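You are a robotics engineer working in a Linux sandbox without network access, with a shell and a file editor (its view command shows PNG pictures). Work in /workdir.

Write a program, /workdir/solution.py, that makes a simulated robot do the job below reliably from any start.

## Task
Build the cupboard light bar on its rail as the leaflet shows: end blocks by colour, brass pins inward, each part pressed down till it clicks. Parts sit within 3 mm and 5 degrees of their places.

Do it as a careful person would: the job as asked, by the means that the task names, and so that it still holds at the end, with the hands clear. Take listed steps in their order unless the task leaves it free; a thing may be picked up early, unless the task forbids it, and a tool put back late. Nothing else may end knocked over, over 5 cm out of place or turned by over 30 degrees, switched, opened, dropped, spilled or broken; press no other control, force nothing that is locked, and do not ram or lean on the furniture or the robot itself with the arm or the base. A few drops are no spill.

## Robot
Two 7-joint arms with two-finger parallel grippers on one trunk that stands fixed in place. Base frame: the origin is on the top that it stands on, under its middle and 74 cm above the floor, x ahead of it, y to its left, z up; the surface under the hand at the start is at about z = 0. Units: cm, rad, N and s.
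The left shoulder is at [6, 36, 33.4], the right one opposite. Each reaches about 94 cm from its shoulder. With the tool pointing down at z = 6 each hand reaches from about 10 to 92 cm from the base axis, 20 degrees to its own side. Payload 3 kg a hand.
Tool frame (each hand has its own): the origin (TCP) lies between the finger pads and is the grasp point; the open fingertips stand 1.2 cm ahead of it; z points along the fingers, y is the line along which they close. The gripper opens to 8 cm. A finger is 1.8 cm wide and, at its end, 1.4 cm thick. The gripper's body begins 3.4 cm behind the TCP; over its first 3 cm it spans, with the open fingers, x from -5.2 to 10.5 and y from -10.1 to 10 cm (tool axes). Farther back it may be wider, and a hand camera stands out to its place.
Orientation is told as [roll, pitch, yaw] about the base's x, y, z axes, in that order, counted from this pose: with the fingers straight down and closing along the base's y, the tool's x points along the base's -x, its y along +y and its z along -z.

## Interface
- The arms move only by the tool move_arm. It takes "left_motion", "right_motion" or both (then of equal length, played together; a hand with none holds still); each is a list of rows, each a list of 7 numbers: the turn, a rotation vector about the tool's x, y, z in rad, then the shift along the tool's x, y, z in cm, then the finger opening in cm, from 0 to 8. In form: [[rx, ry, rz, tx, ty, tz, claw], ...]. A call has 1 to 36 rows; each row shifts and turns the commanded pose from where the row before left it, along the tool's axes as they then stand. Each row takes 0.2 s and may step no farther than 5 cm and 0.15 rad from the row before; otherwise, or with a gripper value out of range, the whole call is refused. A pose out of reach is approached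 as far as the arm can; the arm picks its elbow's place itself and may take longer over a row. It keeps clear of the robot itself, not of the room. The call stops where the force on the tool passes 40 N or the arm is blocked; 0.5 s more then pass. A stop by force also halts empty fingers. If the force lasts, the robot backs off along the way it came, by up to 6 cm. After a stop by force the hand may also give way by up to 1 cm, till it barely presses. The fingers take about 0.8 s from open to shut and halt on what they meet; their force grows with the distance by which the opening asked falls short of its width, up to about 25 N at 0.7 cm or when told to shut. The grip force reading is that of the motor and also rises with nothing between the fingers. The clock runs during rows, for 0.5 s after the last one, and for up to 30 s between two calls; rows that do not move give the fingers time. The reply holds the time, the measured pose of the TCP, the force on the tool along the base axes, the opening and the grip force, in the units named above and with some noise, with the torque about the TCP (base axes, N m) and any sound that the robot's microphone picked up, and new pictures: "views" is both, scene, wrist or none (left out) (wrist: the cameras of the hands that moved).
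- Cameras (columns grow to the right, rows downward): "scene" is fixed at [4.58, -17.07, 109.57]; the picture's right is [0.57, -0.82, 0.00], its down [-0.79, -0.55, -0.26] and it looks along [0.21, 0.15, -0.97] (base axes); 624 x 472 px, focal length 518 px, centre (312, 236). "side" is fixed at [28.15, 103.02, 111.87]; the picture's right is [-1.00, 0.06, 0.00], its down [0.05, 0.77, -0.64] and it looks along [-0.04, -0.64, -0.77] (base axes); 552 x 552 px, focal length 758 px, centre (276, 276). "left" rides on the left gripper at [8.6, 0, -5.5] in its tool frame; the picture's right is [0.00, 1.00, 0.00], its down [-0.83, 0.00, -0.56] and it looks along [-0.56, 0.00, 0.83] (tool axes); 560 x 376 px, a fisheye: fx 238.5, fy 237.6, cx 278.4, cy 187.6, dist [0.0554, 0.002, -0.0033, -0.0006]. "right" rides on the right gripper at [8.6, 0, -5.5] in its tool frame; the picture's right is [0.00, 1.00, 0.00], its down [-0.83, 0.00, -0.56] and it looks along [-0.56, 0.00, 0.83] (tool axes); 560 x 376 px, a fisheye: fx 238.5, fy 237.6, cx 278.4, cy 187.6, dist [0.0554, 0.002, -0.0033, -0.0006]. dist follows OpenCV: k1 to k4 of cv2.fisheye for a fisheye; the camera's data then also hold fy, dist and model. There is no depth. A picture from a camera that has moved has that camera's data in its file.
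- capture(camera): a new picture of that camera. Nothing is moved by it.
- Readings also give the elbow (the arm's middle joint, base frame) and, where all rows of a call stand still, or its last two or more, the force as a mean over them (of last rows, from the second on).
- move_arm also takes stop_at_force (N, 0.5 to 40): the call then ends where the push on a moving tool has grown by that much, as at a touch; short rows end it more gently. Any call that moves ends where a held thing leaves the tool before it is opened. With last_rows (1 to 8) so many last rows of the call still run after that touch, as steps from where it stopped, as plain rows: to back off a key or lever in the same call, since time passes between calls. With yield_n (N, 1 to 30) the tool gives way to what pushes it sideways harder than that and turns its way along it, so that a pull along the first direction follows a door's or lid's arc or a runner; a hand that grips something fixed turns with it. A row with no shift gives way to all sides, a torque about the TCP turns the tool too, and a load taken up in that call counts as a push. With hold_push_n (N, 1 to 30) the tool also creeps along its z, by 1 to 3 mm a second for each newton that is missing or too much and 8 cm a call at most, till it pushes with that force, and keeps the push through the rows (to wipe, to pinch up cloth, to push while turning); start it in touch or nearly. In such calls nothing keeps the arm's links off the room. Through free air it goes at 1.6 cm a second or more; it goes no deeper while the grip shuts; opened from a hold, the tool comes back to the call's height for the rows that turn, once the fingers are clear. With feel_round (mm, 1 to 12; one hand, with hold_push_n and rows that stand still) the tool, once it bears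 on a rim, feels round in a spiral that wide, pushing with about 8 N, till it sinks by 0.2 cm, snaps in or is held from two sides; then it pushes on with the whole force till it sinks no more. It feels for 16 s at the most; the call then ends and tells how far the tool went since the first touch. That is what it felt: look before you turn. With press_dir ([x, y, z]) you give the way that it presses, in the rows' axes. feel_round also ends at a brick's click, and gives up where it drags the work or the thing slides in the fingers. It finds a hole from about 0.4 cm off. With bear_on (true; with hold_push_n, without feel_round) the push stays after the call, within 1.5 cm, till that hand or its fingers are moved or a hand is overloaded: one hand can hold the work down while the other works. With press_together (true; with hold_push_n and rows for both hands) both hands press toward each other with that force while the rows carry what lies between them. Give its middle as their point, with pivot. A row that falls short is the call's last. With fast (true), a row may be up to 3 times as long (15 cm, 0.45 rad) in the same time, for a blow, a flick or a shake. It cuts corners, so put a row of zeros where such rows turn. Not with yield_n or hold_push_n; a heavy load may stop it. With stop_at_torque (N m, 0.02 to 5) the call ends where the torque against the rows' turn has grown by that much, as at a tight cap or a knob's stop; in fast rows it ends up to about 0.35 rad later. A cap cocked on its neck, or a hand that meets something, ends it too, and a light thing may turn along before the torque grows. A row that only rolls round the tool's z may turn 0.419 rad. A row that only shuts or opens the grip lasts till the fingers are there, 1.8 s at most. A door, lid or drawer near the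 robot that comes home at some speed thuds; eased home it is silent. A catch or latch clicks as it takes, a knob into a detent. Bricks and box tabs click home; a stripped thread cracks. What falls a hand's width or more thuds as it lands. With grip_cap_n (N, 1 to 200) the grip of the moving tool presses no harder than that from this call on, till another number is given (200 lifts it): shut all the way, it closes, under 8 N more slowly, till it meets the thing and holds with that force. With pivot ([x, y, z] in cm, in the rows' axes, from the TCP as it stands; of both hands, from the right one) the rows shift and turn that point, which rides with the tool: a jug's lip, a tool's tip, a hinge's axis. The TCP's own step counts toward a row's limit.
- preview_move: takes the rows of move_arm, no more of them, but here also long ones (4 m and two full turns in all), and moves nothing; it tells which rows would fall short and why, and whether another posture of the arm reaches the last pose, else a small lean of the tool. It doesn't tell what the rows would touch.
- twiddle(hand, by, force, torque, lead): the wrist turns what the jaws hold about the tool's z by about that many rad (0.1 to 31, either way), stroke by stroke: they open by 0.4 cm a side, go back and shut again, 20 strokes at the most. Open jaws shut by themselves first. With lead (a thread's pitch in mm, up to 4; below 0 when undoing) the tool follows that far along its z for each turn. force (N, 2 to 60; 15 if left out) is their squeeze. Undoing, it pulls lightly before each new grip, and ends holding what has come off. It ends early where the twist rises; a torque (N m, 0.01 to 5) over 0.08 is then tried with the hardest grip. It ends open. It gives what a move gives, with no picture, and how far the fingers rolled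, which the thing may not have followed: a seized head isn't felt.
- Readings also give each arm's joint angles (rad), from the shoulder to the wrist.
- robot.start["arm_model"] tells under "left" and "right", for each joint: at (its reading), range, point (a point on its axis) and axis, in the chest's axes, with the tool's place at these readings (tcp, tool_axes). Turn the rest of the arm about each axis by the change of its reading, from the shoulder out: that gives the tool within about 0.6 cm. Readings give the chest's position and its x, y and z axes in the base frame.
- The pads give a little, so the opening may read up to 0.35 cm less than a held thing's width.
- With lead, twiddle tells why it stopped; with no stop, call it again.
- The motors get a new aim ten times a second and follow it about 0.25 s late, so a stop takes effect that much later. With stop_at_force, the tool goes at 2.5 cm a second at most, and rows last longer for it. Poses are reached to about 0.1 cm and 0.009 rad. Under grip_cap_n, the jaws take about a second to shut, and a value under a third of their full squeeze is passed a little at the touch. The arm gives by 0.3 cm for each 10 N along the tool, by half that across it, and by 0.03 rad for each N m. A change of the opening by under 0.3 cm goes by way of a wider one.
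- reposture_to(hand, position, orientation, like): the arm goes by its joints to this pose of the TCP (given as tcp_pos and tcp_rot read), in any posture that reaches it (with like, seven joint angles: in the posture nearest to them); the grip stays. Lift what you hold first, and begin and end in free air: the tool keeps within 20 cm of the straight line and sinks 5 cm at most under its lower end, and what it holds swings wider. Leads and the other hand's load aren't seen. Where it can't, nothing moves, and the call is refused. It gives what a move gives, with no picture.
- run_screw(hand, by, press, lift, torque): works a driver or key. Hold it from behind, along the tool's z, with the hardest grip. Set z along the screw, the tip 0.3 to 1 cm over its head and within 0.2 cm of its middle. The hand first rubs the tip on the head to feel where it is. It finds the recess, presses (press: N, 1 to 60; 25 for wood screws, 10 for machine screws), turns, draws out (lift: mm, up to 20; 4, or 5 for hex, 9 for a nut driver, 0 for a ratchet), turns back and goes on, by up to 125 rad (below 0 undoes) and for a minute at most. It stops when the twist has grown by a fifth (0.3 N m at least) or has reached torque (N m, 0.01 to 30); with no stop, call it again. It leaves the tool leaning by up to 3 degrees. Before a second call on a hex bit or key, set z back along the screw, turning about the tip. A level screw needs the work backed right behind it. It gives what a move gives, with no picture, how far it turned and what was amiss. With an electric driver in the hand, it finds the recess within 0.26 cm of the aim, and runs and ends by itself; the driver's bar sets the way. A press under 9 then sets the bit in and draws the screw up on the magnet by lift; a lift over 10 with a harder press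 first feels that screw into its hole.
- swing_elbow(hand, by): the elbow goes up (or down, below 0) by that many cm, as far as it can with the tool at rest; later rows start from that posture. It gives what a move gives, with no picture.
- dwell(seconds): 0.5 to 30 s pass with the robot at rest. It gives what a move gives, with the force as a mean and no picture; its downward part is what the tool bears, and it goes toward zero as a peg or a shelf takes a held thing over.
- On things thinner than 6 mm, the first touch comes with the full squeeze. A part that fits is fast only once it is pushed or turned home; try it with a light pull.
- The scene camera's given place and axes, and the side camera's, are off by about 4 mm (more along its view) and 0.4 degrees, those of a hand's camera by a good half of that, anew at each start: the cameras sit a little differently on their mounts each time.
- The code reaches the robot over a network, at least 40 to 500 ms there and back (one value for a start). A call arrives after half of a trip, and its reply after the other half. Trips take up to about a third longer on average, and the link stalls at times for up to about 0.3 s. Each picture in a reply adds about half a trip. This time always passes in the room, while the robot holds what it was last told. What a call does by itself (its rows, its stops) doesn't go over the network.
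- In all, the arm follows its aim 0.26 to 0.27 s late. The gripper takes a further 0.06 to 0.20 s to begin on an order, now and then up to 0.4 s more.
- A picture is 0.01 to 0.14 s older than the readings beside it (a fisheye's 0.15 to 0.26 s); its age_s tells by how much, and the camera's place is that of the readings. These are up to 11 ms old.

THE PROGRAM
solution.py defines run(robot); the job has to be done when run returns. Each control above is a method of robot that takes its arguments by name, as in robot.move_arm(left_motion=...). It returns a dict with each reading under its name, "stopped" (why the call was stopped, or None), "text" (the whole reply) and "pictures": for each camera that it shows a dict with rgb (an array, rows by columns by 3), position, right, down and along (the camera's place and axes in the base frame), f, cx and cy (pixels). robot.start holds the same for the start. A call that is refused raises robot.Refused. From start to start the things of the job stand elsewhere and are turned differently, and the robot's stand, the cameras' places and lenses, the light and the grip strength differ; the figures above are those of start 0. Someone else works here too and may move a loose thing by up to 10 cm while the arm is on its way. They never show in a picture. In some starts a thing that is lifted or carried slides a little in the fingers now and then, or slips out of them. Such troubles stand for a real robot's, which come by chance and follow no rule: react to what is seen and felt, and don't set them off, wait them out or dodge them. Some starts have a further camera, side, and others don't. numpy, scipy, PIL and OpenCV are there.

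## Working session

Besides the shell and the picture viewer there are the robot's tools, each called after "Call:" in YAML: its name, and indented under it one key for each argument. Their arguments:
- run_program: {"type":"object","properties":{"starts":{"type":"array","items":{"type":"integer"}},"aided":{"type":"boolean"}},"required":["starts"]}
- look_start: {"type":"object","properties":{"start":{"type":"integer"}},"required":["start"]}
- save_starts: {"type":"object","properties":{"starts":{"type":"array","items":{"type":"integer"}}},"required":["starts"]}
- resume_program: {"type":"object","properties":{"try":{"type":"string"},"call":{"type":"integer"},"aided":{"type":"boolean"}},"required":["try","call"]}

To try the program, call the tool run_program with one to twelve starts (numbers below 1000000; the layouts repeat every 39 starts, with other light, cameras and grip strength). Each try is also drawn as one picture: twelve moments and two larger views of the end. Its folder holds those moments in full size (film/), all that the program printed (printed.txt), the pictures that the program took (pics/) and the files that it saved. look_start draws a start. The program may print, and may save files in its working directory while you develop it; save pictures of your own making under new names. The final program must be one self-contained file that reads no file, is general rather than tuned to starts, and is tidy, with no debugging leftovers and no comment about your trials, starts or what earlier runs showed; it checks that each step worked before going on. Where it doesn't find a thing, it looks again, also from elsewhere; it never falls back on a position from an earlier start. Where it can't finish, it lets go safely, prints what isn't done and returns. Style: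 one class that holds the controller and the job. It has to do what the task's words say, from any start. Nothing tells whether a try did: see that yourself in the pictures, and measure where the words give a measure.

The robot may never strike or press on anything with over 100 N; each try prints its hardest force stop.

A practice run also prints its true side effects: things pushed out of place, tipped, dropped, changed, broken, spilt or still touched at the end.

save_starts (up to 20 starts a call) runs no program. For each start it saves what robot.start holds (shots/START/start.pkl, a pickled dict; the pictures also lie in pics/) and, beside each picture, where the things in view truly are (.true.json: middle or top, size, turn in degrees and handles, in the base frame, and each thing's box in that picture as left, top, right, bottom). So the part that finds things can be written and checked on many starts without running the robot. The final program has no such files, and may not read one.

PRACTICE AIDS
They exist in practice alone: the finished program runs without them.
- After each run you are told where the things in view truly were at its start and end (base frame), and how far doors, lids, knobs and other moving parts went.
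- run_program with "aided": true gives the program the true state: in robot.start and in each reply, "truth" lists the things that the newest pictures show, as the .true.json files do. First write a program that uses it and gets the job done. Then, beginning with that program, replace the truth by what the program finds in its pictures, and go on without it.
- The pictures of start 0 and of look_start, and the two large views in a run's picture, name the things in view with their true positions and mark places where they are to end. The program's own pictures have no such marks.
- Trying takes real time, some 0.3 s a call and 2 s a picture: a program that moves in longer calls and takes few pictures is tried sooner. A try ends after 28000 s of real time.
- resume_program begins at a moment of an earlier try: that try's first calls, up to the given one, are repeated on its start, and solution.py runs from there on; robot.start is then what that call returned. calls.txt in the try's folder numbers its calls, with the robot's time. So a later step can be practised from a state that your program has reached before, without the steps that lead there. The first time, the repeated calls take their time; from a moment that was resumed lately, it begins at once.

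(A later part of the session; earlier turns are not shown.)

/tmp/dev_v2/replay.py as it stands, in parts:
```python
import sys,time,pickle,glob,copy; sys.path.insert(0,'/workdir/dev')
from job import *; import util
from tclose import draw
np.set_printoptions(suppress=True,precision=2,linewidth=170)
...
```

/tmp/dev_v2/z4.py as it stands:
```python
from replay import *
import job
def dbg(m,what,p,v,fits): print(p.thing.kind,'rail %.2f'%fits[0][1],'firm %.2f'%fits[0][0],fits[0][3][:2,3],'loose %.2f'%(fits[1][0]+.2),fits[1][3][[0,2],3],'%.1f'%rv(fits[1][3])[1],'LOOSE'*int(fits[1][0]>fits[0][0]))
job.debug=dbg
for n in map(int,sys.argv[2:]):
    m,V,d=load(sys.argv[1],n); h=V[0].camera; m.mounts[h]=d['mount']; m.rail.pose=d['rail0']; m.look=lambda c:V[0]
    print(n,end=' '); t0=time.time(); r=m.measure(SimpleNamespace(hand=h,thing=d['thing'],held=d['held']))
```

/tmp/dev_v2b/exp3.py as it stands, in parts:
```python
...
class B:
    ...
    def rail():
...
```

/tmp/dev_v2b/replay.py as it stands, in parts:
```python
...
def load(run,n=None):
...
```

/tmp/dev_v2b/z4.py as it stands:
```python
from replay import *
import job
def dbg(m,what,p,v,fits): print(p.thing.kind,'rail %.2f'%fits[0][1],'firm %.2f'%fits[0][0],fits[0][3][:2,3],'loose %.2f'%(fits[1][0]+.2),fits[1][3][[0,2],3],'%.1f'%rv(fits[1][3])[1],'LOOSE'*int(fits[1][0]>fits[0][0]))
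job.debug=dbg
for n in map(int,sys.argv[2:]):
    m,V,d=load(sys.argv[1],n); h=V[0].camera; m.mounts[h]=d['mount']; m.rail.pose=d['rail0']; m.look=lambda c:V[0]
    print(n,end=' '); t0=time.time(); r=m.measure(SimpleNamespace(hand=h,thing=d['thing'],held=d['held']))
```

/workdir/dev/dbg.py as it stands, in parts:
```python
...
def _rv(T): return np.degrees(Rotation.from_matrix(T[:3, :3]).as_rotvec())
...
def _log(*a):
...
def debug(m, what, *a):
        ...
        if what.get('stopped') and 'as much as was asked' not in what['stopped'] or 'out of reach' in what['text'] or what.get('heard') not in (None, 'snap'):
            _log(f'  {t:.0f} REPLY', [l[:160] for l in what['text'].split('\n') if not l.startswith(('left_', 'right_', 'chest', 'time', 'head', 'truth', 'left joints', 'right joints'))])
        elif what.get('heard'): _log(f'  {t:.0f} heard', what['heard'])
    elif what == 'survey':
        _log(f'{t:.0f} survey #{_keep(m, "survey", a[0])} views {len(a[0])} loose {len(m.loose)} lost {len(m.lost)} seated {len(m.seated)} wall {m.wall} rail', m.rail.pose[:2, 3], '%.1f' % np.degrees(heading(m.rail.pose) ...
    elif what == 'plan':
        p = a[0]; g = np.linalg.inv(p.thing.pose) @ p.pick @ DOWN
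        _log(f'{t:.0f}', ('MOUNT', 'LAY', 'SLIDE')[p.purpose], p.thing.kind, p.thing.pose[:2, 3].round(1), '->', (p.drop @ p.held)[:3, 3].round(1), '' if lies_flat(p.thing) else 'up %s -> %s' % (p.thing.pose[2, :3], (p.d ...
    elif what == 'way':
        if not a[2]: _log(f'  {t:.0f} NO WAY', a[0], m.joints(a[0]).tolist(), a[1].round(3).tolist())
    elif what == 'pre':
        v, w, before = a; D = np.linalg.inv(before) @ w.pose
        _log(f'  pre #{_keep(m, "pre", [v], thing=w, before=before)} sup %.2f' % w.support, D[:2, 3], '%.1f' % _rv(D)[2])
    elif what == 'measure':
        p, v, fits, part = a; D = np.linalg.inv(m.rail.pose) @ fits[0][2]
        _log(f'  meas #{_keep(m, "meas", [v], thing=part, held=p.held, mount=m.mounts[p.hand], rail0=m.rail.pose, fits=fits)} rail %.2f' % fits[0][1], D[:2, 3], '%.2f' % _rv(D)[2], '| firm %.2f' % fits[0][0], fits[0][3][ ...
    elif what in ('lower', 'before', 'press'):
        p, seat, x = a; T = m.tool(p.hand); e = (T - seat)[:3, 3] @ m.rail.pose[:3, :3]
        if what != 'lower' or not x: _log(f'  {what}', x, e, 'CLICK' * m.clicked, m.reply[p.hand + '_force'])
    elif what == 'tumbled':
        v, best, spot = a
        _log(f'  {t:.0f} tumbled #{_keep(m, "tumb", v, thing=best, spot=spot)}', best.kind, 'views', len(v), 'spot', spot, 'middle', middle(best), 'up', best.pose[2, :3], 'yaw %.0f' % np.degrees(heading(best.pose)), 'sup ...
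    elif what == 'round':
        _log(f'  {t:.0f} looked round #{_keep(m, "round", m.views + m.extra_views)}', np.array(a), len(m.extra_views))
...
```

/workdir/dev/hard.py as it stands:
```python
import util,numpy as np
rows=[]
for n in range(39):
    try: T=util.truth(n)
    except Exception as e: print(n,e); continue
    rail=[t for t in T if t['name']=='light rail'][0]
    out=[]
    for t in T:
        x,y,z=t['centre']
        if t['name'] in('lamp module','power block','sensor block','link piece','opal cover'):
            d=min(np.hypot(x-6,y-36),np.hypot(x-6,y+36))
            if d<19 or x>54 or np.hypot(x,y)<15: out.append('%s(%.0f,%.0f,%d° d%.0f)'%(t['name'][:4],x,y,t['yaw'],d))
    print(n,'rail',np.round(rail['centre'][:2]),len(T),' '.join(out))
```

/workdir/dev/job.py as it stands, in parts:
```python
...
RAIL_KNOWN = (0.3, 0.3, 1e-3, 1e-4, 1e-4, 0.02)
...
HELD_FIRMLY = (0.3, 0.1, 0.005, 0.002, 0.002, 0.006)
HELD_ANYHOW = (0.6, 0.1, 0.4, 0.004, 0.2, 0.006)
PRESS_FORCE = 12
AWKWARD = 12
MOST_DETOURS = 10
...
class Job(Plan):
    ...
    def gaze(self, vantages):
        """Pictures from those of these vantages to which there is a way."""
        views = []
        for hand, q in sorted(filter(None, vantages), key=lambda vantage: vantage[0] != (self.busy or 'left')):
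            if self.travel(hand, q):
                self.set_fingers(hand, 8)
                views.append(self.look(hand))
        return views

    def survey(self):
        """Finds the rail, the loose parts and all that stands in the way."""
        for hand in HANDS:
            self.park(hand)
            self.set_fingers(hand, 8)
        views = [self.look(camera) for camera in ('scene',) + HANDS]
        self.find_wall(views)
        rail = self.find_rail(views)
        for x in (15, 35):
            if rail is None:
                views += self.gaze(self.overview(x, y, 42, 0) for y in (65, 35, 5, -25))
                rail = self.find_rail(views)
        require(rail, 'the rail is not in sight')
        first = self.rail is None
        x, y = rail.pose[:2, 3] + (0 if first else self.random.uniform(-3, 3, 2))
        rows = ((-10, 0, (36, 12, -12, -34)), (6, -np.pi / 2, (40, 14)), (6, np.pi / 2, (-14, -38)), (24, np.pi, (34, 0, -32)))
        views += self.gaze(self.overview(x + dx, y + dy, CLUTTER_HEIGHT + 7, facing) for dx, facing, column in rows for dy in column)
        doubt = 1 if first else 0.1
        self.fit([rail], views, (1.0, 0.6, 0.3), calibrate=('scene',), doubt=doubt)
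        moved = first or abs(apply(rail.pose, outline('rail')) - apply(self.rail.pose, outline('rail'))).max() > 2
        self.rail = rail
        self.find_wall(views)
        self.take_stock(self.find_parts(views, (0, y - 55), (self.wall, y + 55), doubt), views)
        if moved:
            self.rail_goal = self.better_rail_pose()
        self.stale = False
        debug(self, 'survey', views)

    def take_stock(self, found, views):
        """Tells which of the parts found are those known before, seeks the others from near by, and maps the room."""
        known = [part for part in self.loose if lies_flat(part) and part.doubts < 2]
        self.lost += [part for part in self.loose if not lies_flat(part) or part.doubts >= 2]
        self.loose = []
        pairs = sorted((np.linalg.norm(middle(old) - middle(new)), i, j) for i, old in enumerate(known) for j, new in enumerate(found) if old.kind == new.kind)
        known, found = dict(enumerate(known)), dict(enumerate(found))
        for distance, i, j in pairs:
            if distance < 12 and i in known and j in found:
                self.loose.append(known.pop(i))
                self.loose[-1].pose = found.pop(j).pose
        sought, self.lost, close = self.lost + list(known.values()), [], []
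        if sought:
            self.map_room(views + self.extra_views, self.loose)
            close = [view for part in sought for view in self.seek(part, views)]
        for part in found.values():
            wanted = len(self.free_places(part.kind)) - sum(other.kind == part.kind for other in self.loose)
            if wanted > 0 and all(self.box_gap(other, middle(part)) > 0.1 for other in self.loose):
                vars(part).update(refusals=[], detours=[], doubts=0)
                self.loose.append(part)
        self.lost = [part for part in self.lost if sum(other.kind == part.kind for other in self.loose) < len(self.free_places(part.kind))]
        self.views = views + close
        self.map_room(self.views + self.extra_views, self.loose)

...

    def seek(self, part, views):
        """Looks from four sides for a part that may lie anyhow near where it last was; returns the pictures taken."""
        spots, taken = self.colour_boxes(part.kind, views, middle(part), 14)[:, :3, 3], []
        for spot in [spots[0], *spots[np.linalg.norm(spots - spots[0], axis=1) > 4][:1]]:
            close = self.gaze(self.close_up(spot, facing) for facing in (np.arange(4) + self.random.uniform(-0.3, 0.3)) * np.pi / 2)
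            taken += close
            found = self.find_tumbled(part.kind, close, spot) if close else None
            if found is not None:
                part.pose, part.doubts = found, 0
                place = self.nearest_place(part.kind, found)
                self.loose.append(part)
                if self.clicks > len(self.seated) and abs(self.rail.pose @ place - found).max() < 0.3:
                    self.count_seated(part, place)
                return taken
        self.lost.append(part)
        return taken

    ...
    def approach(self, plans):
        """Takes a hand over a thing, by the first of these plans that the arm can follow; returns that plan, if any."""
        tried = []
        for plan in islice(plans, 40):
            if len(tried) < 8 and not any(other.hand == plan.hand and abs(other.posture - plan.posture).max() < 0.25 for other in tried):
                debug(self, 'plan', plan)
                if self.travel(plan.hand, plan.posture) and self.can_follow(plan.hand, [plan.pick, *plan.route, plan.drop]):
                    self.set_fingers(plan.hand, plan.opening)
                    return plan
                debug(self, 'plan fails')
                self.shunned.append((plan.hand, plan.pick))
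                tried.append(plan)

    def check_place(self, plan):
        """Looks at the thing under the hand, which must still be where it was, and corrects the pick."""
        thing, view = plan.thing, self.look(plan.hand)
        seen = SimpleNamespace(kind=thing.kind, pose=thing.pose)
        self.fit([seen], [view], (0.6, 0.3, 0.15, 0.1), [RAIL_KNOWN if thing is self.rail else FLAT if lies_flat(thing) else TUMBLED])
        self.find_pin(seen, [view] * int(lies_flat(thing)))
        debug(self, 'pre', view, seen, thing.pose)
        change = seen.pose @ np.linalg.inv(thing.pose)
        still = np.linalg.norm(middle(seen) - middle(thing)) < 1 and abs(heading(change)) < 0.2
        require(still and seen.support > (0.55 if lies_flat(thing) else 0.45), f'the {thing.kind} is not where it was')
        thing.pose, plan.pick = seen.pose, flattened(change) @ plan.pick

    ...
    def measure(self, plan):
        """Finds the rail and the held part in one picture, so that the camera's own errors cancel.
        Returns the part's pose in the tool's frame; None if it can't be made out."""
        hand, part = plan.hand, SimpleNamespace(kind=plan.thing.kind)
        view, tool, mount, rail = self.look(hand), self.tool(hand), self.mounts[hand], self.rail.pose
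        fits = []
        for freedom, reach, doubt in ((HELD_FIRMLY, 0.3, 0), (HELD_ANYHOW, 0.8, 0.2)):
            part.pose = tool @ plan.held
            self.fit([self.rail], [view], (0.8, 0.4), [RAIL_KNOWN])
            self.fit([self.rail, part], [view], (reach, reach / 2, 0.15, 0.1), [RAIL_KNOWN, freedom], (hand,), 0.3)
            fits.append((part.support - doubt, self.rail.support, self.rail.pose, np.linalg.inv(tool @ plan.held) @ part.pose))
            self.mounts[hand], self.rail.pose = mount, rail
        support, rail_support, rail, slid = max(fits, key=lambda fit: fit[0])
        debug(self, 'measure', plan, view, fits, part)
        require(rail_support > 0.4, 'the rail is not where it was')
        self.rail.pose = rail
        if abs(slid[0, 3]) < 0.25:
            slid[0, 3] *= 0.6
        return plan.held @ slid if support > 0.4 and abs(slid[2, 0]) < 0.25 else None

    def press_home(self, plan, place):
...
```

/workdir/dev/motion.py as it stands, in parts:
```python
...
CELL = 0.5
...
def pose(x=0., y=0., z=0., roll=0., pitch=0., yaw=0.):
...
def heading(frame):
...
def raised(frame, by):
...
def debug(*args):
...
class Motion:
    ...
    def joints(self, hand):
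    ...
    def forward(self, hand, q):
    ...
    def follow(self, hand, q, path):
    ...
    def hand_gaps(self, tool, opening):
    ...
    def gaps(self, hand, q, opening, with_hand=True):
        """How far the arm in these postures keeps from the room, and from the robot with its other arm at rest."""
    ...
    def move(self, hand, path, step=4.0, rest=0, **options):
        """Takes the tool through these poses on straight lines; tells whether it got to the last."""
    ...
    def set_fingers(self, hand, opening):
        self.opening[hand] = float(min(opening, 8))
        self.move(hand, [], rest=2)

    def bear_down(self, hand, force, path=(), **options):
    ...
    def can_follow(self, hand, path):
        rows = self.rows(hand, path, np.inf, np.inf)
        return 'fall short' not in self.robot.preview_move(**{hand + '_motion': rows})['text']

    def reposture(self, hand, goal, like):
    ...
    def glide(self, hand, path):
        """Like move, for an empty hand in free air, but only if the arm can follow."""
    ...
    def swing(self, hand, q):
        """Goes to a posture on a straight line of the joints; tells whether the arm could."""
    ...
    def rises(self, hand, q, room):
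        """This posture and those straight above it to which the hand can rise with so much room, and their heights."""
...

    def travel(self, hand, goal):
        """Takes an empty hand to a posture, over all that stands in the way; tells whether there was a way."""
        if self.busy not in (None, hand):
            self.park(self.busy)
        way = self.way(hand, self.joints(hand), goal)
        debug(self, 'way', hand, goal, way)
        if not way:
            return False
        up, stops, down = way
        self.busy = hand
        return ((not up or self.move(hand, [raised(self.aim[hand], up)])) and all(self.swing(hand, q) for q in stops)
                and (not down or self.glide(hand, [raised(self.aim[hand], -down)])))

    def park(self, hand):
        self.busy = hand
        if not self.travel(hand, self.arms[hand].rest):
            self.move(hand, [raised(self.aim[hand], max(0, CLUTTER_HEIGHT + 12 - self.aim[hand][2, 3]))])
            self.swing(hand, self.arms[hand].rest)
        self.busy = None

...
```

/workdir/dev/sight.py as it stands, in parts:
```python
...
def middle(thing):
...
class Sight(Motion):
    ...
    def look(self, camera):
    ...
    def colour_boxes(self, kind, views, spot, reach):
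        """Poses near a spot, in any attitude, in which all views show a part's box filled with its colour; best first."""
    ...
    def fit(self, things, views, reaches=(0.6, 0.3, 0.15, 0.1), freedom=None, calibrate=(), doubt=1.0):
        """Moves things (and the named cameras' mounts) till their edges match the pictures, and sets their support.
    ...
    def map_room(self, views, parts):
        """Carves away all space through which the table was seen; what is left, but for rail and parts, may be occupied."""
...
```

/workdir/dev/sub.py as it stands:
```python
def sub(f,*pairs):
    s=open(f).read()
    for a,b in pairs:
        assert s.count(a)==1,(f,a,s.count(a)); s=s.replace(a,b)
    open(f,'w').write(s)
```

```bash
cd /workdir/dev; time python z4.py 032_start5 9 10 12 13 21 22 26 27 29 30 32 33 57 58 59 60 61 62 63 64 65 66 71 72 73 74 75 76 77 78 79 81 82 87 88 91 92
```

```text
9 | 0.94 [ 0.07 -0.02 -0.03]  0.3 | 0.94 [ 0.07 -0.02 -0.03]  0.3 | 0.94 [ 0.07 -0.01 -0.04]  0.3 | 0.69 [-0.63 -0.01 -0.11]  1.3 
10 | 0.94 [ 0.04  0.   -0.06]  0.3 | 0.94 [ 0.04  0.   -0.06]  0.3 | 0.94 [ 0.04  0.   -0.06]  0.3 | 0.65 [-0.37  0.   -0.13]  0.7 
12 | 0.93 [0.07 0.03 0.12]  0.0 | 0.93 [0.07 0.03 0.12]  0.0 | 0.92 [0.07 0.03 0.12]  0.0 | 0.65 [-0.68  0.03  0.04]  1.0 
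13 | 0.91 [0.09 0.05 0.08] -0.0 | 0.91 [0.09 0.05 0.08] -0.0 | 0.65 [-0.61  0.05 -0.01]  1.3 | 0.65 [-0.61  0.05 -0.01]  1.3 
21 | 0.96 [ 0.09 -0.05  0.12] -0.5 | 0.96 [ 0.09 -0.05  0.12] -0.5 | 0.96 [ 0.09 -0.05  0.11] -0.6 | 0.52 [ 0.12 -0.04  0.07]  1.5 
22 | 0.98 [ 0.09 -0.04  0.08]  0.4 | 0.98 [ 0.09 -0.04  0.08]  0.4 | 0.54 [ 0.35 -0.04  0.06]  5.5 | 0.51 [ 0.53 -0.04  0.05]  9.9 
26 | 0.72 [0.06 0.01 0.16] -1.0 | 0.72 [0.06 0.01 0.16] -1.0 | 0.72 [0.05 0.01 0.15] -1.0 | 0.39 [-0.03  0.01 -0.01]  5.4 
27 | 0.92 [0.03 0.01 0.08]  0.3 | 0.92 [0.03 0.01 0.08]  0.3 | 0.92 [0.01 0.02 0.06]  0.4 | 0.52 [ 0.21  0.03 -0.3 ]  5.6 
29 | 1.00 [-0.22  0.03  0.17]  2.7 | 1.00 [-0.22  0.03  0.17]  2.7 | 1.00 [-0.21  0.03  0.16]  2.6 | 0.47 [-0.52  0.01 -0.36]  5.5 
30 | 0.91 [-0.19  0.04  0.2 ] -6.0 | 0.91 [-0.19  0.04  0.2 ] -6.0 | 0.95 [-0.27  0.04  0.09]  2.6 | 0.95 [-0.26  0.04  0.08]  2.6 
32 | 1.00 [ 0.15 -0.03  0.12] -0.8 | 1.00 [ 0.15 -0.03  0.12] -0.8 | 1.00 [ 0.13 -0.03  0.11] -0.7 | 0.26 [ 0.05 -0.03 -0.75]  2.5 
33 | 1.00 [ 0.26 -0.02  0.18] -1.8 | 1.00 [ 0.26 -0.02  0.18] -1.7 | 1.00 [ 0.25 -0.02  0.17] -1.6 | 0.15 [ 0.17 -0.01 -0.54] -1.1 
57 | 0.72 [-0.03 -0.    0.01]  0.3 | 0.72 [-0.03 -0.    0.01]  0.3 | 0.74 [-0.03 -0.01  0.01]  0.3 | 0.59 [-0.   -0.01  0.12] -1.3 
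58 | 0.71 [-0.09  0.02  0.04]  0.0 | 0.71 [-0.09  0.02  0.04]  0.0 | 0.71 [-0.09  0.02  0.04]  0.0 | 0.71 [-0.08  0.02  0.04]  0.0 
59 | 0.75 [-0.05  0.02 -0.4 ]  0.0 | 0.63 [ 0.08  0.02 -0.02] -5.5 | 0.76 [-0.04  0.02 -0.4 ]  0.0 | 0.76 [-0.04  0.02 -0.4 ]  0.0 
60 | 0.64 [ 0.01  0.03 -0.16] -3.5 | 0.64 [ 0.02  0.03 -0.16] -3.5 | 0.72 [-0.07  0.02 -0.37] -0.0 | 0.72 [-0.07  0.02 -0.37] -0.0 
61 | 0.68 [-0.06  0.01 -0.43]  0.1 | 0.62 [ 0.01  0.02 -0.23] -2.8 | 0.70 [-0.05  0.01 -0.43]  0.1 | 0.70 [-0.05  0.02 -0.43]  0.1 
62 | 0.83 [-0.03  0.03 -0.42]  0.4 | 0.72 [-0.02  0.03 -0.39] -0.1 | 0.83 [-0.03  0.03 -0.43]  0.4 | 0.83 [-0.03  0.03 -0.43]  0.4 
63 | 0.64 [-0.    0.01 -0.25] -2.2 | 0.65 [-0.    0.01 -0.25] -2.2 | 0.77 [-0.06  0.   -0.4 ]  0.0 | 0.76 [-0.05  0.   -0.4 ]  0.0 
64 | 0.61 [ 0.1   0.02 -0.08] -4.7 | 0.61 [ 0.1   0.02 -0.08] -4.7 | 0.73 [-0.01  0.01 -0.4 ]  0.0 | 0.73 [-0.01  0.01 -0.41]  0.0 
65 | 0.58 [ 0.06  0.01 -0.11] -4.6 | 0.58 [ 0.06  0.02 -0.11] -4.6 | 0.72 [-0.05  0.02 -0.37] -0.3 | 0.72 [-0.05  0.02 -0.37] -0.3 
66 | 0.71 [-0.02  0.02 -0.45] -0.2 | 0.60 [ 0.04  0.01 -0.3 ] -2.5 | 0.71 [-0.02  0.02 -0.46] -0.2 | 0.71 [-0.02  0.02 -0.46] -0.2 
71 | 0.69 [0.01 0.01 0.03] -0.5 | 0.68 [0.01 0.01 0.04] -0.5 | 0.68 [0.01 0.01 0.03] -0.5 | 0.66 [0.03 0.02 0.09] -1.3 
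72 | 0.72 [-0.03  0.02  0.04] -0.1 | 0.73 [-0.03  0.02  0.04] -0.1 | 0.72 [-0.02  0.02  0.04] -0.1 | 0.69 [-0.03  0.02  0.04] -0.1 
73 | 0.75 [-0.    0.04 -0.02] -0.1 | 0.75 [-0.01  0.04 -0.02] -0.0 | 0.75 [-0.    0.04 -0.02] -0.1 | 0.75 [-0.    0.04 -0.02] -0.0 
74 | 0.72 [-0.02  0.03 -0.02]  0.1 | 0.72 [-0.02  0.03 -0.02]  0.1 | 0.63 [0.01 0.03 0.08] -1.3 | 0.63 [0.01 0.03 0.08] -1.4 
75 | 0.77 [-0.04  0.01  0.02] -0.1 | 0.78 [-0.04  0.01  0.02] -0.1 | 0.78 [-0.04  0.01  0.02] -0.1 | 0.51 [-0.14 -0.01 -0.08] -3.5 
76 | 0.77 [-0.01  0.01  0.02]  0.1 | 0.78 [-0.01  0.01  0.02]  0.1 | 0.78 [-0.01  0.01  0.02]  0.1 | 0.77 [-0.01  0.01  0.01]  0.1 
77 | 0.71 [-0.01  0.01  0.16] -2.1 | 0.74 [-0.06 -0.    0.02]  0.0 | 0.74 [-0.06 -0.    0.02]  0.0 | 0.74 [-0.06 -0.    0.01]  0.0 
78 | 0.76 [-0.03  0.03 -0.03]  0.0 | 0.76 [-0.03  0.03 -0.02]  0.0 | 0.75 [-0.03  0.03 -0.03]  0.0 | 0.74 [-0.03  0.03 -0.03]  0.0 
79 | 0.69 [-0.01  0.02  0.02] -0.2 | 0.69 [-0.01  0.02  0.02] -0.2 | 0.70 [-0.01  0.02  0.02] -0.2 | 0.73 [-0.    0.02  0.02] -0.2 
81 | 0.77 [-0.03  0.04  0.01]  0.2 | 0.78 [-0.03  0.04  0.01]  0.2 | 0.78 [-0.03  0.04  0.01]  0.2 | 0.54 [-0.58 -0.06 -0.47]  2.8 
82 | 0.57 [-0.09  0.02  0.05]  0.3 | 0.58 [-0.09  0.02  0.05]  0.4 | 0.48 [-0.06  0.01 -0.06] -1.4 | 0.46 [-0.54 -0.07 -0.54]  1.7 
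87 | 0.80 [-0.09 -0.03 -0.15]  0.3 | 0.80 [-0.1  -0.03 -0.15]  0.3 | 0.84 [-0.1  -0.03 -0.16]  0.4 | 0.54 [-0.1  -0.04 -0.2 ]  1.7 
88 | 0.70 [ 0.03 -0.04  0.03]  1.3 | 0.71 [ 0.03 -0.04  0.03]  1.3 | 0.76 [ 0.05 -0.03 -0.06]  0.0 | 0.46 [ 0.19  0.03 -0.75]  1.6 
91 | 0.64 [ 0.05  0.01 -0.06]  0.3 | 0.64 [ 0.05  0.01 -0.06]  0.3 | 0.64 [ 0.05  0.01 -0.06]  0.3 | 0.53 [0.05 0.01 0.04] -1.0 
92 | 0.77 [-0.01 -0.   -0.03]  0.1 | 0.77 [-0.01 -0.   -0.03]  0.1 | 0.77 [-0.01 -0.   -0.03]  0.1 | 0.54 [-0.17 -0.03 -0.16] -5.4 
real	0m20.708s
user	0m24.275s
sys	0m0.356s
```

```bash
cd /workdir/dev; python replay.py 032_start5 43 45 48 50; grep "pre #4[358]\|pre #50" ../runs/032_start5/log.txt; grep "pre " ../runs/032_start16/log.txt | head -5
```

```text
  pre #43 sup 0.00 [0. 0.] 0.0
  pre #45 sup 0.00 [0. 0.] 0.0
  pre #48 sup 0.00 [-0. -0.] -0.0
  pre #50 sup 1.00 [-0.02  0.15] -1.1
  pre #2 sup 0.98 [-0.09 -0.01] -0.0
  pre #4 sup 0.99 [ 0.03 -0.08] -0.0
  pre #7 sup 0.09 [-0.   -0.35] 2.1
  pre #9 sup 0.99 [-0.01 -0.04] -0.1
  pre #12 sup 0.96 [-0.06 -0.06] -0.1
```

View /workdir/dev/a.png

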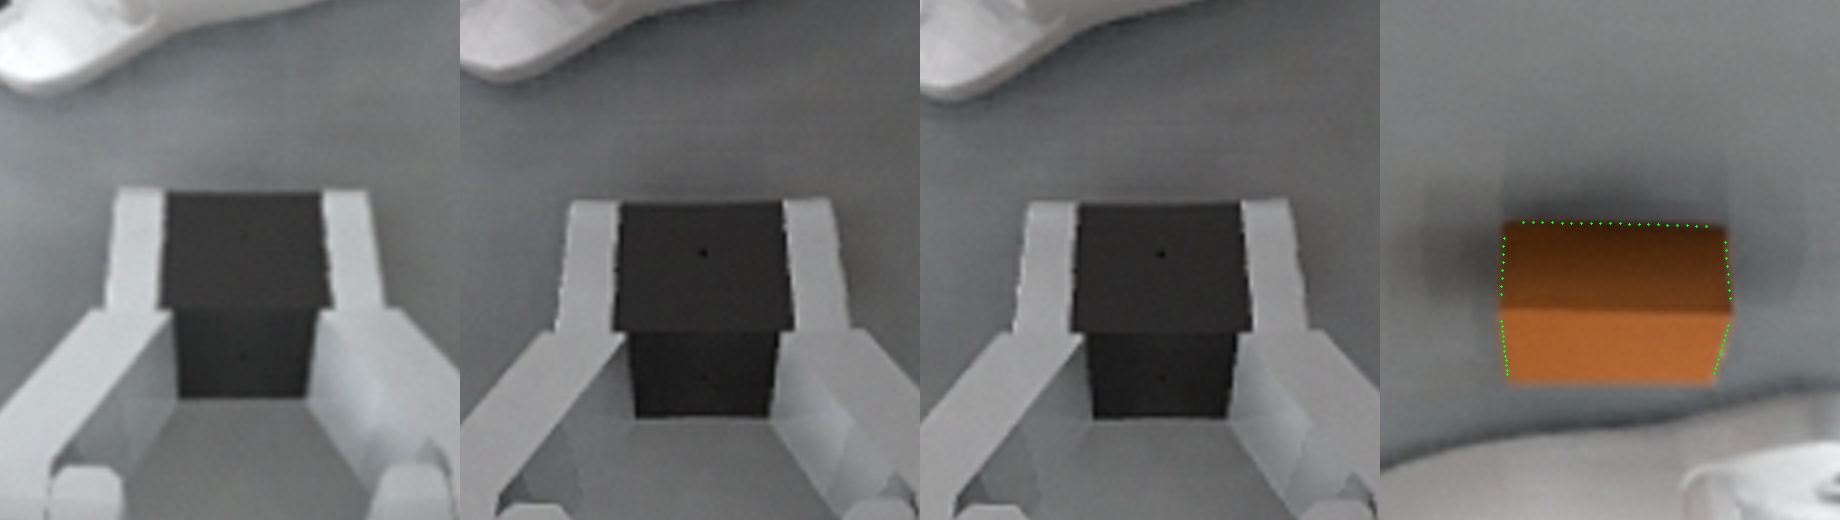

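```bash
cd /workdir/dev; cat > /tmp/e1.py <<'EOF'
from sub import sub
sub('job.py',
("""        for freedom, reach, doubt in ((HELD_FIRMLY, 0.3, 0), (HELD_ANYHOW, 0.8, 0.2)):
            part.pose = tool @ plan.held
            self.fit([self.rail], [view], (0.8, 0.4), [RAIL_KNOWN])
            self.fit([self.rail, part], [view], (reach, reach / 2, 0.15, 0.1), [RAIL_KNOWN, freedom], (hand,), 0.3)
            fits.append((part.support - doubt, self.rail.support, self.rail.pose, np.linalg.inv(tool @ plan.held) @ part.pose))
            self.mounts[hand], self.rail.pose = mount, rail
""","""        for freedom, sunk, reach in ((HELD_FIRMLY, 0, 0.3), (HELD_ANYHOW, 0, 0.8), (HELD_ANYHOW, 0.35, 0.3), (HELD_ANYHOW, 0.7, 0.3)):
            part.pose = raised(tool @ plan.held, -sunk)
            self.fit([self.rail], [view], (0.8, 0.4), [RAIL_KNOWN])
            self.fit([self.rail, part], [view], (reach, reach * 0.6, 0.15, 0.1), [RAIL_KNOWN, freedom], (hand,), 0.3)
            slid = np.linalg.inv(tool @ plan.held) @ part.pose
            doubt = 0 if freedom is HELD_FIRMLY else 0.08 if slid[2, 3] < -SUNK else 0.2
            fits.append((part.support - doubt, self.rail.support, self.rail.pose, slid))
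            self.mounts[hand], self.rail.pose = mount, rail
"""),
("""        return plan.held @ slid if support > 0.4 and abs(slid[2, 0]) < 0.25 else None
""","""        held = plan.held @ slid
        if slid[2, 3] < -SUNK:
            plan.held, plan.route = plan.held @ pose(z=slid[2, 3]), raised(plan.route, -slid[2, 3])
        return held if support > 0.4 and abs(slid[2, 0]) < 0.25 else None
"""),
("PRESS_FORCE = 12\n","SUNK = 0.25\nPRESS_FORCE = 12\n"),
("""                if self.travel(plan.hand, plan.posture) and self.can_follow(plan.hand, [plan.pick, *plan.route, plan.drop]):
                    self.set_fingers(plan.hand, plan.opening)
                    return plan
""","""                if self.travel(plan.hand, plan.posture, plan.opening) and self.can_follow(plan.hand, [plan.pick, *plan.route, plan.drop]):
                    return plan
"""),
("""            if self.travel(hand, q):
                self.set_fingers(hand, 8)
""","""            if self.travel(hand, q, 8):
"""),
("""        thing, view = plan.thing, self.look(plan.hand)
""","""        thing, hand = plan.thing, plan.hand
        wider = [opening for opening in (4.5, 3, 2) if min(self.hand_gaps(self.aim[hand], opening)) > 0.3]
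        self.set_fingers(hand, plan.opening or max(wider, default=0))
        view = self.look(hand)
        self.set_fingers(hand, plan.opening)
"""),
("""            close = [view for part in sought for view in self.seek(part, views)]
""","""            close = [view for part in sought for view in self.seek(part, views, found.values())]
"""),
("""    def seek(self, part, views):""","""    def seek(self, part, views, unclaimed):"""),
("""        spots, taken = self.colour_boxes(part.kind, views, middle(part), 14)[:, :3, 3], []
""","""        spots = [middle(other) for other in unclaimed if other.kind == part.kind and np.linalg.norm(middle(other) - middle(part)) < 12]
        spots, taken = np.vstack(spots[:1] + [self.colour_boxes(part.kind, views, middle(part), 14)[:, :3, 3]]), []
"""),
)
sub('motion.py',
("""        self.opening[hand] = float(min(opening, 8))
        self.move(hand, [], rest=2)
""","""        if self.opening[hand] != min(opening, 8):
            self.opening[hand] = float(min(opening, 8))
            self.move(hand, [], rest=2)
"""),
("""    def travel(self, hand, goal):
        \"\"\"Takes an empty hand to a posture, over all that stands in the way; tells whether there was a way.\"\"\"
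        if self.busy not in (None, hand):
            self.park(self.busy)
        way = self.way(hand, self.joints(hand), goal)
        debug(self, 'way', hand, goal, way)
        if not way:
            return False
        up, stops, down = way
        self.busy = hand
        return ((not up or self.move(hand, [raised(self.aim[hand], up)])) and all(self.swing(hand, q) for q in stops)
                and (not down or self.glide(hand, [raised(self.aim[hand], -down)])))
""","""    def travel(self, hand, goal, opening):
        \"\"\"Takes an empty hand to a posture and an opening, over all that stands in the way; tells whether there was a way.\"\"\"
        if self.busy not in (None, hand):
            self.park(self.busy)
        self.set_fingers(hand, min(self.opening[hand], opening))
        way = self.way(hand, self.joints(hand), goal)
        debug(self, 'way', hand, goal, way)
        if not way:
            return False
        up, stops, down = way
        self.busy = hand
        arrived = ((not up or self.move(hand, [raised(self.aim[hand], up)])) and all(self.swing(hand, q) for q in stops)
                   and (not down or self.glide(hand, [raised(self.aim[hand], -down)])))
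        if arrived:
            self.set_fingers(hand, opening)
        return arrived
"""),
("if not self.travel(hand, self.arms[hand].rest):","if not self.travel(hand, self.arms[hand].rest, 8):"),
("""        return 'fall short' not in self.robot.preview_move(**{hand + '_motion': rows})['text']
""","""        text = self.robot.preview_move(**{hand + '_motion': rows})['text']
        debug(self, 'preview', text)
        return 'fall short' not in text
"""),
)
sub('job.py',("""            self.park(hand)
            self.set_fingers(hand, 8)
        views""","""            self.park(hand)
        views"""))
sub('dbg.py',("""    elif what == 'way':""","""    elif what == 'preview':
        if 'fall short' in a[0]: _log(f'  {t:.0f} PREVIEW', a[0][:420].replace('\\n', ' / '))
    elif what == 'way':"""),
("""'| loose %.2f' % (fits[1][0] + .2), fits[1][3][[0, 2], 3], '%.1f' % _rv(fits[1][3])[1], 'LOOSE' * int(fits[1][0] > fits[0][0])""","""'| loose %.2f' % L[0], L[3][[0, 2], 3], '%.1f' % _rv(L[3])[1], 'LOOSE' * int(L[0] > fits[0][0])"""),
("""p, v, fits, part = a; D""","""p, v, fits, part = a; L = max(fits[1:], key=lambda f: f[0]); D"""))
EOF
PYTHONPATH=. python /tmp/e1.py; grep -n "opening" motion.py | head -30; python hard.py; cat probe.py
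```

```text
79:        self.opening = {hand: 8.0 for hand in HANDS}
157:    def hand_balls(self, tool, opening):
160:        return apply(tool, balls[:, :3] + np.multiply.outer(opening, slide)), balls[:, 3]
186:    def hand_gaps(self, tool, opening):
187:        centres, radii = self.hand_balls(tool, opening)
190:    def gaps(self, hand, q, opening, with_hand=True):
193:        room, body = self.hand_gaps(self.forward(hand, flat)[0], opening) if with_hand else (np.inf, np.inf)
210:                rows.append([*(turn / count).tolist(), *(shift @ axes / count).tolist(), self.opening[hand]])
227:        rows = self.rows(hand, path, step) + [[0.] * 6 + [self.opening[hand]]] * rest
236:    def set_fingers(self, hand, opening):
237:        if self.opening[hand] != min(opening, 8):
238:            self.opening[hand] = float(min(opening, 8))
291:                if not good[0] or self.gaps(hand, track, self.opening[hand])[0].min() < room:
299:        room, body = (gap.min() - 0.3 for gap in self.gaps(hand, np.stack([start, goal]), self.opening[hand]))
303:            free, apart = (gap.min(-1) for gap in self.gaps(hand, line, self.opening[hand]))
316:    def travel(self, hand, goal, opening):
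317:        """Takes an empty hand to a posture and an opening, over all that stands in the way; tells whether there was a way."""
320:        self.set_fingers(hand, min(self.opening[hand], opening))
330:            self.set_fingers(hand, opening)
0 rail [30.  8.] 16 link(22,34,-172° d16) opal(56,-22,-122° d52)
1 rail [29.  1.] 16 link(59,-24,-122° d54) link(21,34,-2° d15) opal(19,28,149° d15)
2 rail [30.  6.] 16 lamp(58,36,149° d52) opal(10,6,-165° d31)
3 rail [28.  6.] 16 lamp(56,38,-103° d50)
4 rail [28.  8.] 16 link(24,38,-154° d18)
5 rail [28.  6.] 16 link(11,25,-157° d12) link(56,-25,-142° d51) opal(56,33,-2° d50)
6 rail [28. 54.] 16 
7 rail [28.  6.] 16 lamp(10,20,-154° d17)
8 rail [28.  6.] 16 lamp(9,21,41° d16) link(21,33,-180° d16) opal(56,40,150° d50)
9 rail [29. 46.] 16 lamp(17,51,94° d19) opal(56,15,-130° d54)
10 rail [29. 19.] 16 lamp(17,45,-40° d14) link(12,24,-118° d13) opal(56,39,96° d50) opal(14,-3,17° d34)
11 rail [30.  8.] 16 opal(55,33,-52° d49)
12 rail [28. 12.] 16 lamp(12,3,84° d34)
13 rail [30.  9.] 16 link(9,20,-12° d16) opal(20,26,87° d17) opal(10,8,7° d29)
14 rail [29. 18.] 16 lamp(18,35,70° d12) link(21,48,3° d19)
15 rail [28. 16.] 16 lamp(22,36,102° d16)
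16 rail [20.  5.] 16 link(60,34,-116° d54) link(17,34,178° d12)
17 rail [28.  6.] 16 sens(19,-28,-91° d15) opal(54,41,39° d49)
18 rail [29.  8.] 16 link(14,27,58° d12) link(56,-19,-62° d52)
19 rail [28. 10.] 16 lamp(22,38,-84° d16) link(22,28,95° d17)
20 rail [31.  7.] 16 link(55,-28,-135° d50) opal(14,22,46° d16)
21 rail [28.  6.] 16 
22 rail [28.  6.] 16 lamp(56,37,38° d50) link(20,25,-99° d18) link(25,36,150° d19)
23 rail [20. 20.] 16 link(8,-11,-134° d25) opal(9,24,-1° d12)
24 rail [28.  6.] 16 powe(25,36,-170° d19) sens(18,-26,-20° d16) link(54,44,53° d49)
25 rail [28.  6.] 16 link(56,32,20° d51)
26 rail [24. 11.] 16 lamp(12,20,75° d17) opal(11,3,-82° d33)
27 rail [28. 10.] 16 lamp(9,19,62° d17) link(17,31,-10° d12) link(60,40,97° d55)
28 rail [29. 17.] 16 lamp(56,-18,-167° d53) link(58,40,82° d52) link(20,38,92° d14)
29 rail [28.  6.] 16 link(61,35,90° d55)
30 rail [28. 16.] 16 lamp(12,20,78° d17) link(16,41,-24° d11)
31 rail [28.  6.] 16 link(17,30,81° d12) link(57,-25,110° d52)
32 rail [26. -2.] 16 link(55,32,61° d50)
33 rail [28.  6.] 16 opal(60,40,-38° d54) opal(59,-22,64° d55)
34 rail [28.  6.] 16 link(14,5,-104° d32)
35 rail [30. 47.] 16 lamp(22,44,96° d18) link(14,50,-112° d16) link(58,15,-143° d56)
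36 rail [29.  5.] 16 lamp(13,6,-160° d31) link(16,25,180° d14)
37 rail [28. 46.] 16 opal(19,46,-51° d16)
38 rail [31.  8.] 16 lamp(18,24,14° d17) link(24,31,118° d18) opal(57,-22,109° d53)

def run(robot):
    m = LightBar(robot); m.survey(); h = 'left'
    for turn, pitch, roll in ((0, 1.0, 0), (0, 1.1, 0), (0, 1.2, 0), (0, 1.35, 0), (np.pi, -.5, 0), (np.pi, -.65, 0), (np.pi, -.8, 0), (np.pi / 2, 0, .6), (np.pi / 2, 0, .8)):
        P = pose(15.5, -17, 0) @ leaning(pitch, roll, np.pi / 2 + turn)
        c, r = m.hand_balls(P, 0); low = -(c[:, 2] - r)
        S = raised(P, 12); done = False
        for h in HANDS:
            q, good = m.postures(h, S[None]); room, body = m.gaps(h, q, 0); c = np.where(good & (room > 1) & (body > 0), m.strain(h, q), np.inf)
            if done or not np.isfinite(c.min()) or not m.travel(h, q[c.argmin()]): continue
            m.set_fingers(h, 0); done = True
            a = m.move(h, [raised(P, low.max() + 1.5)], step=.5, stop_at_force=3)
            b = m.move(h, [raised(P, -1)], step=.1, stop_at_force=2)
            print(h, turn, pitch, roll, a, b, 'touch z %.2f' % m.tool(h)[2, 3], 'model fingers %.2f hand %.2f ball %d' % (low[:8].max(), low[8:].max(), low[8:].argmax() + 8), m.reply[h + '_force'], m.reply[h + '_ft_torque'], m.reply['stopped'][:40])
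            m.move(h, [S])
```

```bash
cd /workdir/dev; cat > z7.py <<'EOF'
from replay import *
m,V,d=load('032_start14',38); m.map_room(V,m.loose); m.busy=None
pickle.dump({k:getattr(m,k) for k in('rail','loose','seated','wall','field','corner')},open('/tmp/s14.pkl','wb'))
h='left'; g=np.array([-0.107, 0.183, -0.018, 2.864, 2.412, -0.309, -0.918]); a=m.arms[h]
print(a.low,a.high)
for op in (8,3.6):
    m.opening[h]=op
    print(m.gaps(h,g[None],op), m.rises(h,g,.3), m.way(h,a.rest,g))
T=m.forward(h,g[None])[0][0]; print(T)
tr,good=m.follow(h,g[None],raised(T,np.linspace(0,30,16))); print(tr[0],good, m.gaps(h,tr[0],3.6))
H=(m.field<=0).sum(2)*CELL
ys=np.arange(30,66,1.); print('   ',''.join('%3d'%y for y in ys))
for x in np.arange(8,40,1.):
    print('%3d'%x,''.join('%3d'%H[int(x/CELL),int((y-m.corner[1])/CELL)] if H[int(x/CELL),int((y-m.corner[1])/CELL)] else '  .' for y in ys))
print([(p.kind,p.pose[:2,3],np.degrees(heading(p.pose))) for p in m.loose])
EOF
python z7.py; ls ../runs/032_start14/film | head -20
```

```text
[-2.86 -1.73 -2.86  0.1  -2.86 -0.58 -3.65] [2.86 1.73 2.86 3.04 2.86 3.12 2.08]
(array([1.26]), array([0.26])) (array([[-0.11,  0.18, -0.02,  2.86,  2.41, -0.31, -0.92],
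       [-0.24,  0.02,  0.03,  2.85,  2.62, -0.45, -1.24]]), array([0.  , 4.46])) None
(array([1.26]), array([0.26])) (array([[-0.11,  0.18, -0.02,  2.86,  2.41, -0.31, -0.92],
       [-0.24,  0.02,  0.03,  2.85,  2.62, -0.45, -1.24]]), array([0.  , 4.46])) None
[[ 0.04 -0.99 -0.16 21.09]
 [-0.98 -0.07  0.19 47.81]
 [-0.2   0.15 -0.97  7.54]
 [ 0.    0.    0.    1.  ]]
[[-0.11  0.18 -0.02  2.86  2.41 -0.31 -0.92]
 [-0.21  0.11  0.04  2.86  2.51 -0.38 -1.07]
 [-0.26  0.03  0.06  2.85  2.61 -0.44 -1.21]
 [-0.29 -0.04  0.05  2.84  2.67 -0.5  -1.32]
 [-0.29 -0.11  0.04  2.83  2.73 -0.56 -1.4 ]
 [-0.3  -0.18  0.02  2.82  2.76 -0.56 -1.47]
 [-0.31 -0.24  0.01  2.8   2.8  -0.56 -1.53]
 [-0.32 -0.3   0.01  2.78  2.83 -0.56 -1.58]
 [-0.34 -0.36  0.02  2.75  2.84 -0.56 -1.63]
 [-0.34 -0.41  0.02  2.72  2.84 -0.56 -1.67]
 [-0.34 -0.46  0.02  2.68  2.84 -0.56 -1.71]
 [-0.33 -0.5   0.01  2.63  2.84 -0.56 -1.73]
 [-0.32 -0.53  0.    2.58  2.84 -0.56 -1.75]
 [-0.31 -0.56 -0.    2.52  2.84 -0.56 -1.77]
 [-0.3  -0.59 -0.    2.46  2.84 -0.56 -1.79]
 [-0.28 -0.61 -0.    2.39  2.84 -0.56 -1.8 ]] [False] (array([ 1.26,  2.19,  2.19,  2.52,  3.13,  2.52,  2.47,  3.31,  3.42,  3.08,  4.92,  5.99,  5.65,  5.55,  7.58, 10.7 ]), array([ 0.26,  0.49,  1.05,  1.9 ,  2.93,  3.97,  5.14,  6.15,  7.44,  8.98, 10.45, 11.94, 13.59, 15.43, 17.45, 19.29]))
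     30 31 32 33 34 35 36 37 38 39 40 41 42 43 44 45 46 47 48 49 50 51 52 53 54 55 56 57 58 59 60 61 62 63 64 65
  8   .  .  .  .  .  .  .  .  .  .  .  .  .  .  .  .  .  .  .  .  .  .  .  .  .  .  .  4  4  4  4  3  .  .  .  .
  9   .  .  .  .  .  .  .  .  .  .  .  .  .  .  .  .  .  .  .  .  .  .  .  .  .  .  .  4  5  5  5  4  .  .  .  .
 10   .  .  .  .  .  .  .  .  .  .  .  .  .  .  .  .  .  .  .  .  .  .  .  .  .  .  .  5  6  6  5  4  .  .  .  .
 11   .  .  .  .  .  .  .  .  .  .  .  .  .  .  .  .  .  .  .  .  .  .  .  .  .  .  .  6  6  6  5  0  .  .  .  .
 12   .  .  .  .  .  .  .  .  .  .  .  .  .  .  .  .  .  .  .  .  .  .  .  .  .  .  .  5  7  7  .  .  .  .  .  .
 13   .  .  .  .  .  .  .  .  .  .  .  .  .  .  .  .  .  .  .  .  .  .  .  .  .  .  .  1  2  .  .  .  .  .  .  .
 14   .  .  .  .  .  .  .  .  .  .  .  .  .  .  .  .  .  .  .  .  .  .  .  .  .  .  .  .  .  .  .  .  .  .  .  .
 15   .  .  .  .  .  .  .  .  .  .  .  .  .  .  .  .  .  .  .  .  .  .  .  .  .  .  .  .  .  .  .  .  .  .  .  .
 16   .  .  .  .  .  .  .  .  .  .  .  .  .  .  .  .  .  .  .  .  .  .  2  3  .  .  .  .  .  .  .  1  0  .  .  .
 17   .  .  .  .  .  .  .  .  .  .  .  .  .  .  .  .  .  .  .  .  .  3 11 11  3  .  .  .  .  .  .  3  0  .  .  .
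 18   .  .  .  .  .  .  .  .  .  .  .  .  .  .  .  .  .  .  .  .  .  5 12 12  4  0  .  .  .  .  .  1  .  .  .  .
 19   .  .  .  .  .  .  .  .  .  .  .  .  .  .  .  .  .  .  .  .  .  5 12 12  4  0  .  .  .  .  0  .  .  .  .  .
 20   .  .  .  .  .  .  .  .  .  .  .  .  .  .  .  .  .  .  .  .  .  .  2  1  .  .  .  .  .  .  .  .  .  .  .  .
 21   .  .  .  .  .  .  .  .  .  .  .  .  .  .  .  .  .  .  .  .  .  .  .  .  .  .  .  .  .  .  .  .  .  .  .  .
 22   .  .  .  .  .  .  .  .  .  .  .  .  .  .  .  .  .  .  .  .  .  .  .  .  .  .  .  .  .  .  .  .  .  .  .  .
 23   .  .  .  .  .  .  .  .  .  .  .  .  .  .  .  .  .  .  .  .  .  .  .  .  .  .  .  .  .  .  .  .  .  .  .  .
 24   .  .  .  .  .  .  .  .  .  .  .  .  .  .  .  .  .  .  .  .  .  .  7  8  7  7  7  7  8 10 10  9  7  6  2  .
 25   .  .  .  .  .  .  .  .  .  .  .  .  .  .  .  .  .  .  .  .  .  .  8 11 11 11  8  8  9 11 11  9  8  7  1  .
 26   .  .  .  .  .  .  .  .  .  .  .  .  .  .  .  .  .  .  .  .  .  .  7 12 21 21  9  9 11 12 11  9  8  7  0  .
 27   .  .  .  .  .  .  .  .  .  .  .  .  .  .  .  .  .  .  .  .  .  .  7 11 21 20 10 10 11 11 11  9  8  6  .  .
 28   .  .  .  .  .  .  .  .  .  .  .  .  .  .  .  .  .  .  .  .  .  .  7 10 14 15  9  9  9  9  9  9  8  6  0  .
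 29   .  .  .  .  .  .  .  .  .  .  .  .  .  .  .  .  .  .  .  .  .  .  7  7  8  8  7  7  7  7  7  7  7  5  0  .
 30   .  .  .  .  .  .  .  .  .  .  .  .  .  .  .  .  .  .  .  .  .  .  .  .  .  .  .  .  .  0  2  1  .  .  .  .
 31   .  .  .  .  .  .  .  .  .  .  .  .  .  .  .  .  .  .  .  .  .  .  .  .  .  .  .  .  .  .  .  .  .  .  .  .
 32   .  .  .  .  .  .  .  .  .  .  .  .  .  .  .  .  .  .  .  .  .  .  .  .  .  .  .  .  .  .  .  .  .  .  .  .
 33   .  .  .  .  .  .  .  .  .  .  .  .  .  .  .  .  .  .  .  .  .  .  .  .  .  .  .  .  .  .  .  .  .  .  .  .
 34   .  .  .  .  .  .  .  .  .  .  .  .  .  .  .  .  .  .  .  .  .  .  .  .  .  .  .  .  .  .  .  .  .  .  .  .
 35   .  .  .  .  .  .  .  .  .  .  .  .  .  .  .  .  .  .  .  .  .  .  .  .  .  .  .  .  .  .  .  .  .  .  .  .
 36   .  .  .  .  .  .  .  .  .  .  .  .  .  .  .  .  .  .  .  .  .  .  .  .  .  .  .  .  1  1  1  1  1  1  1  1
 37   .  .  .  .  .  .  .  .  .  .  .  .  .  .  .  .  .  .  .  .  .  .  .  .  .  .  .  .  3  3  3  3  3  3  3  3
 38   .  .  .  .  .  .  .  .  .  .  .  .  .  .  .  .  .  .  .  .  .  .  .  .  .  .  .  .  5  5  5  5  5  5  5  5
 39   .  .  .  .  .  .  .  .  .  .  .  .  .  .  .  .  .  .  .  .  .  .  .  .  .  .  .  .  6  6  6  6  7  6  7  7
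[('cover', array([42.32, 44.7 ]), np.float64(90.51560344641118)), ('cover', array([44.73,  1.84]), np.float64(62.99513601225795)), ('cover', array([38.31, 32.83]), np.float64(167.93832694782256)), ('cover', array([41.27, 11.02]), np.float64(-0.9471334787197981)), ('link', array([20.89, 47.53]), np.float64(4.211003931280211))]
00_0s.png
01_32s.png
02_59s.png
03_129s.png
04_191s.png
05_232s.png
06_347s.png
07_459s.png
08_640s.png
09_857s.png
10_946s.png
11_1067s.png
```

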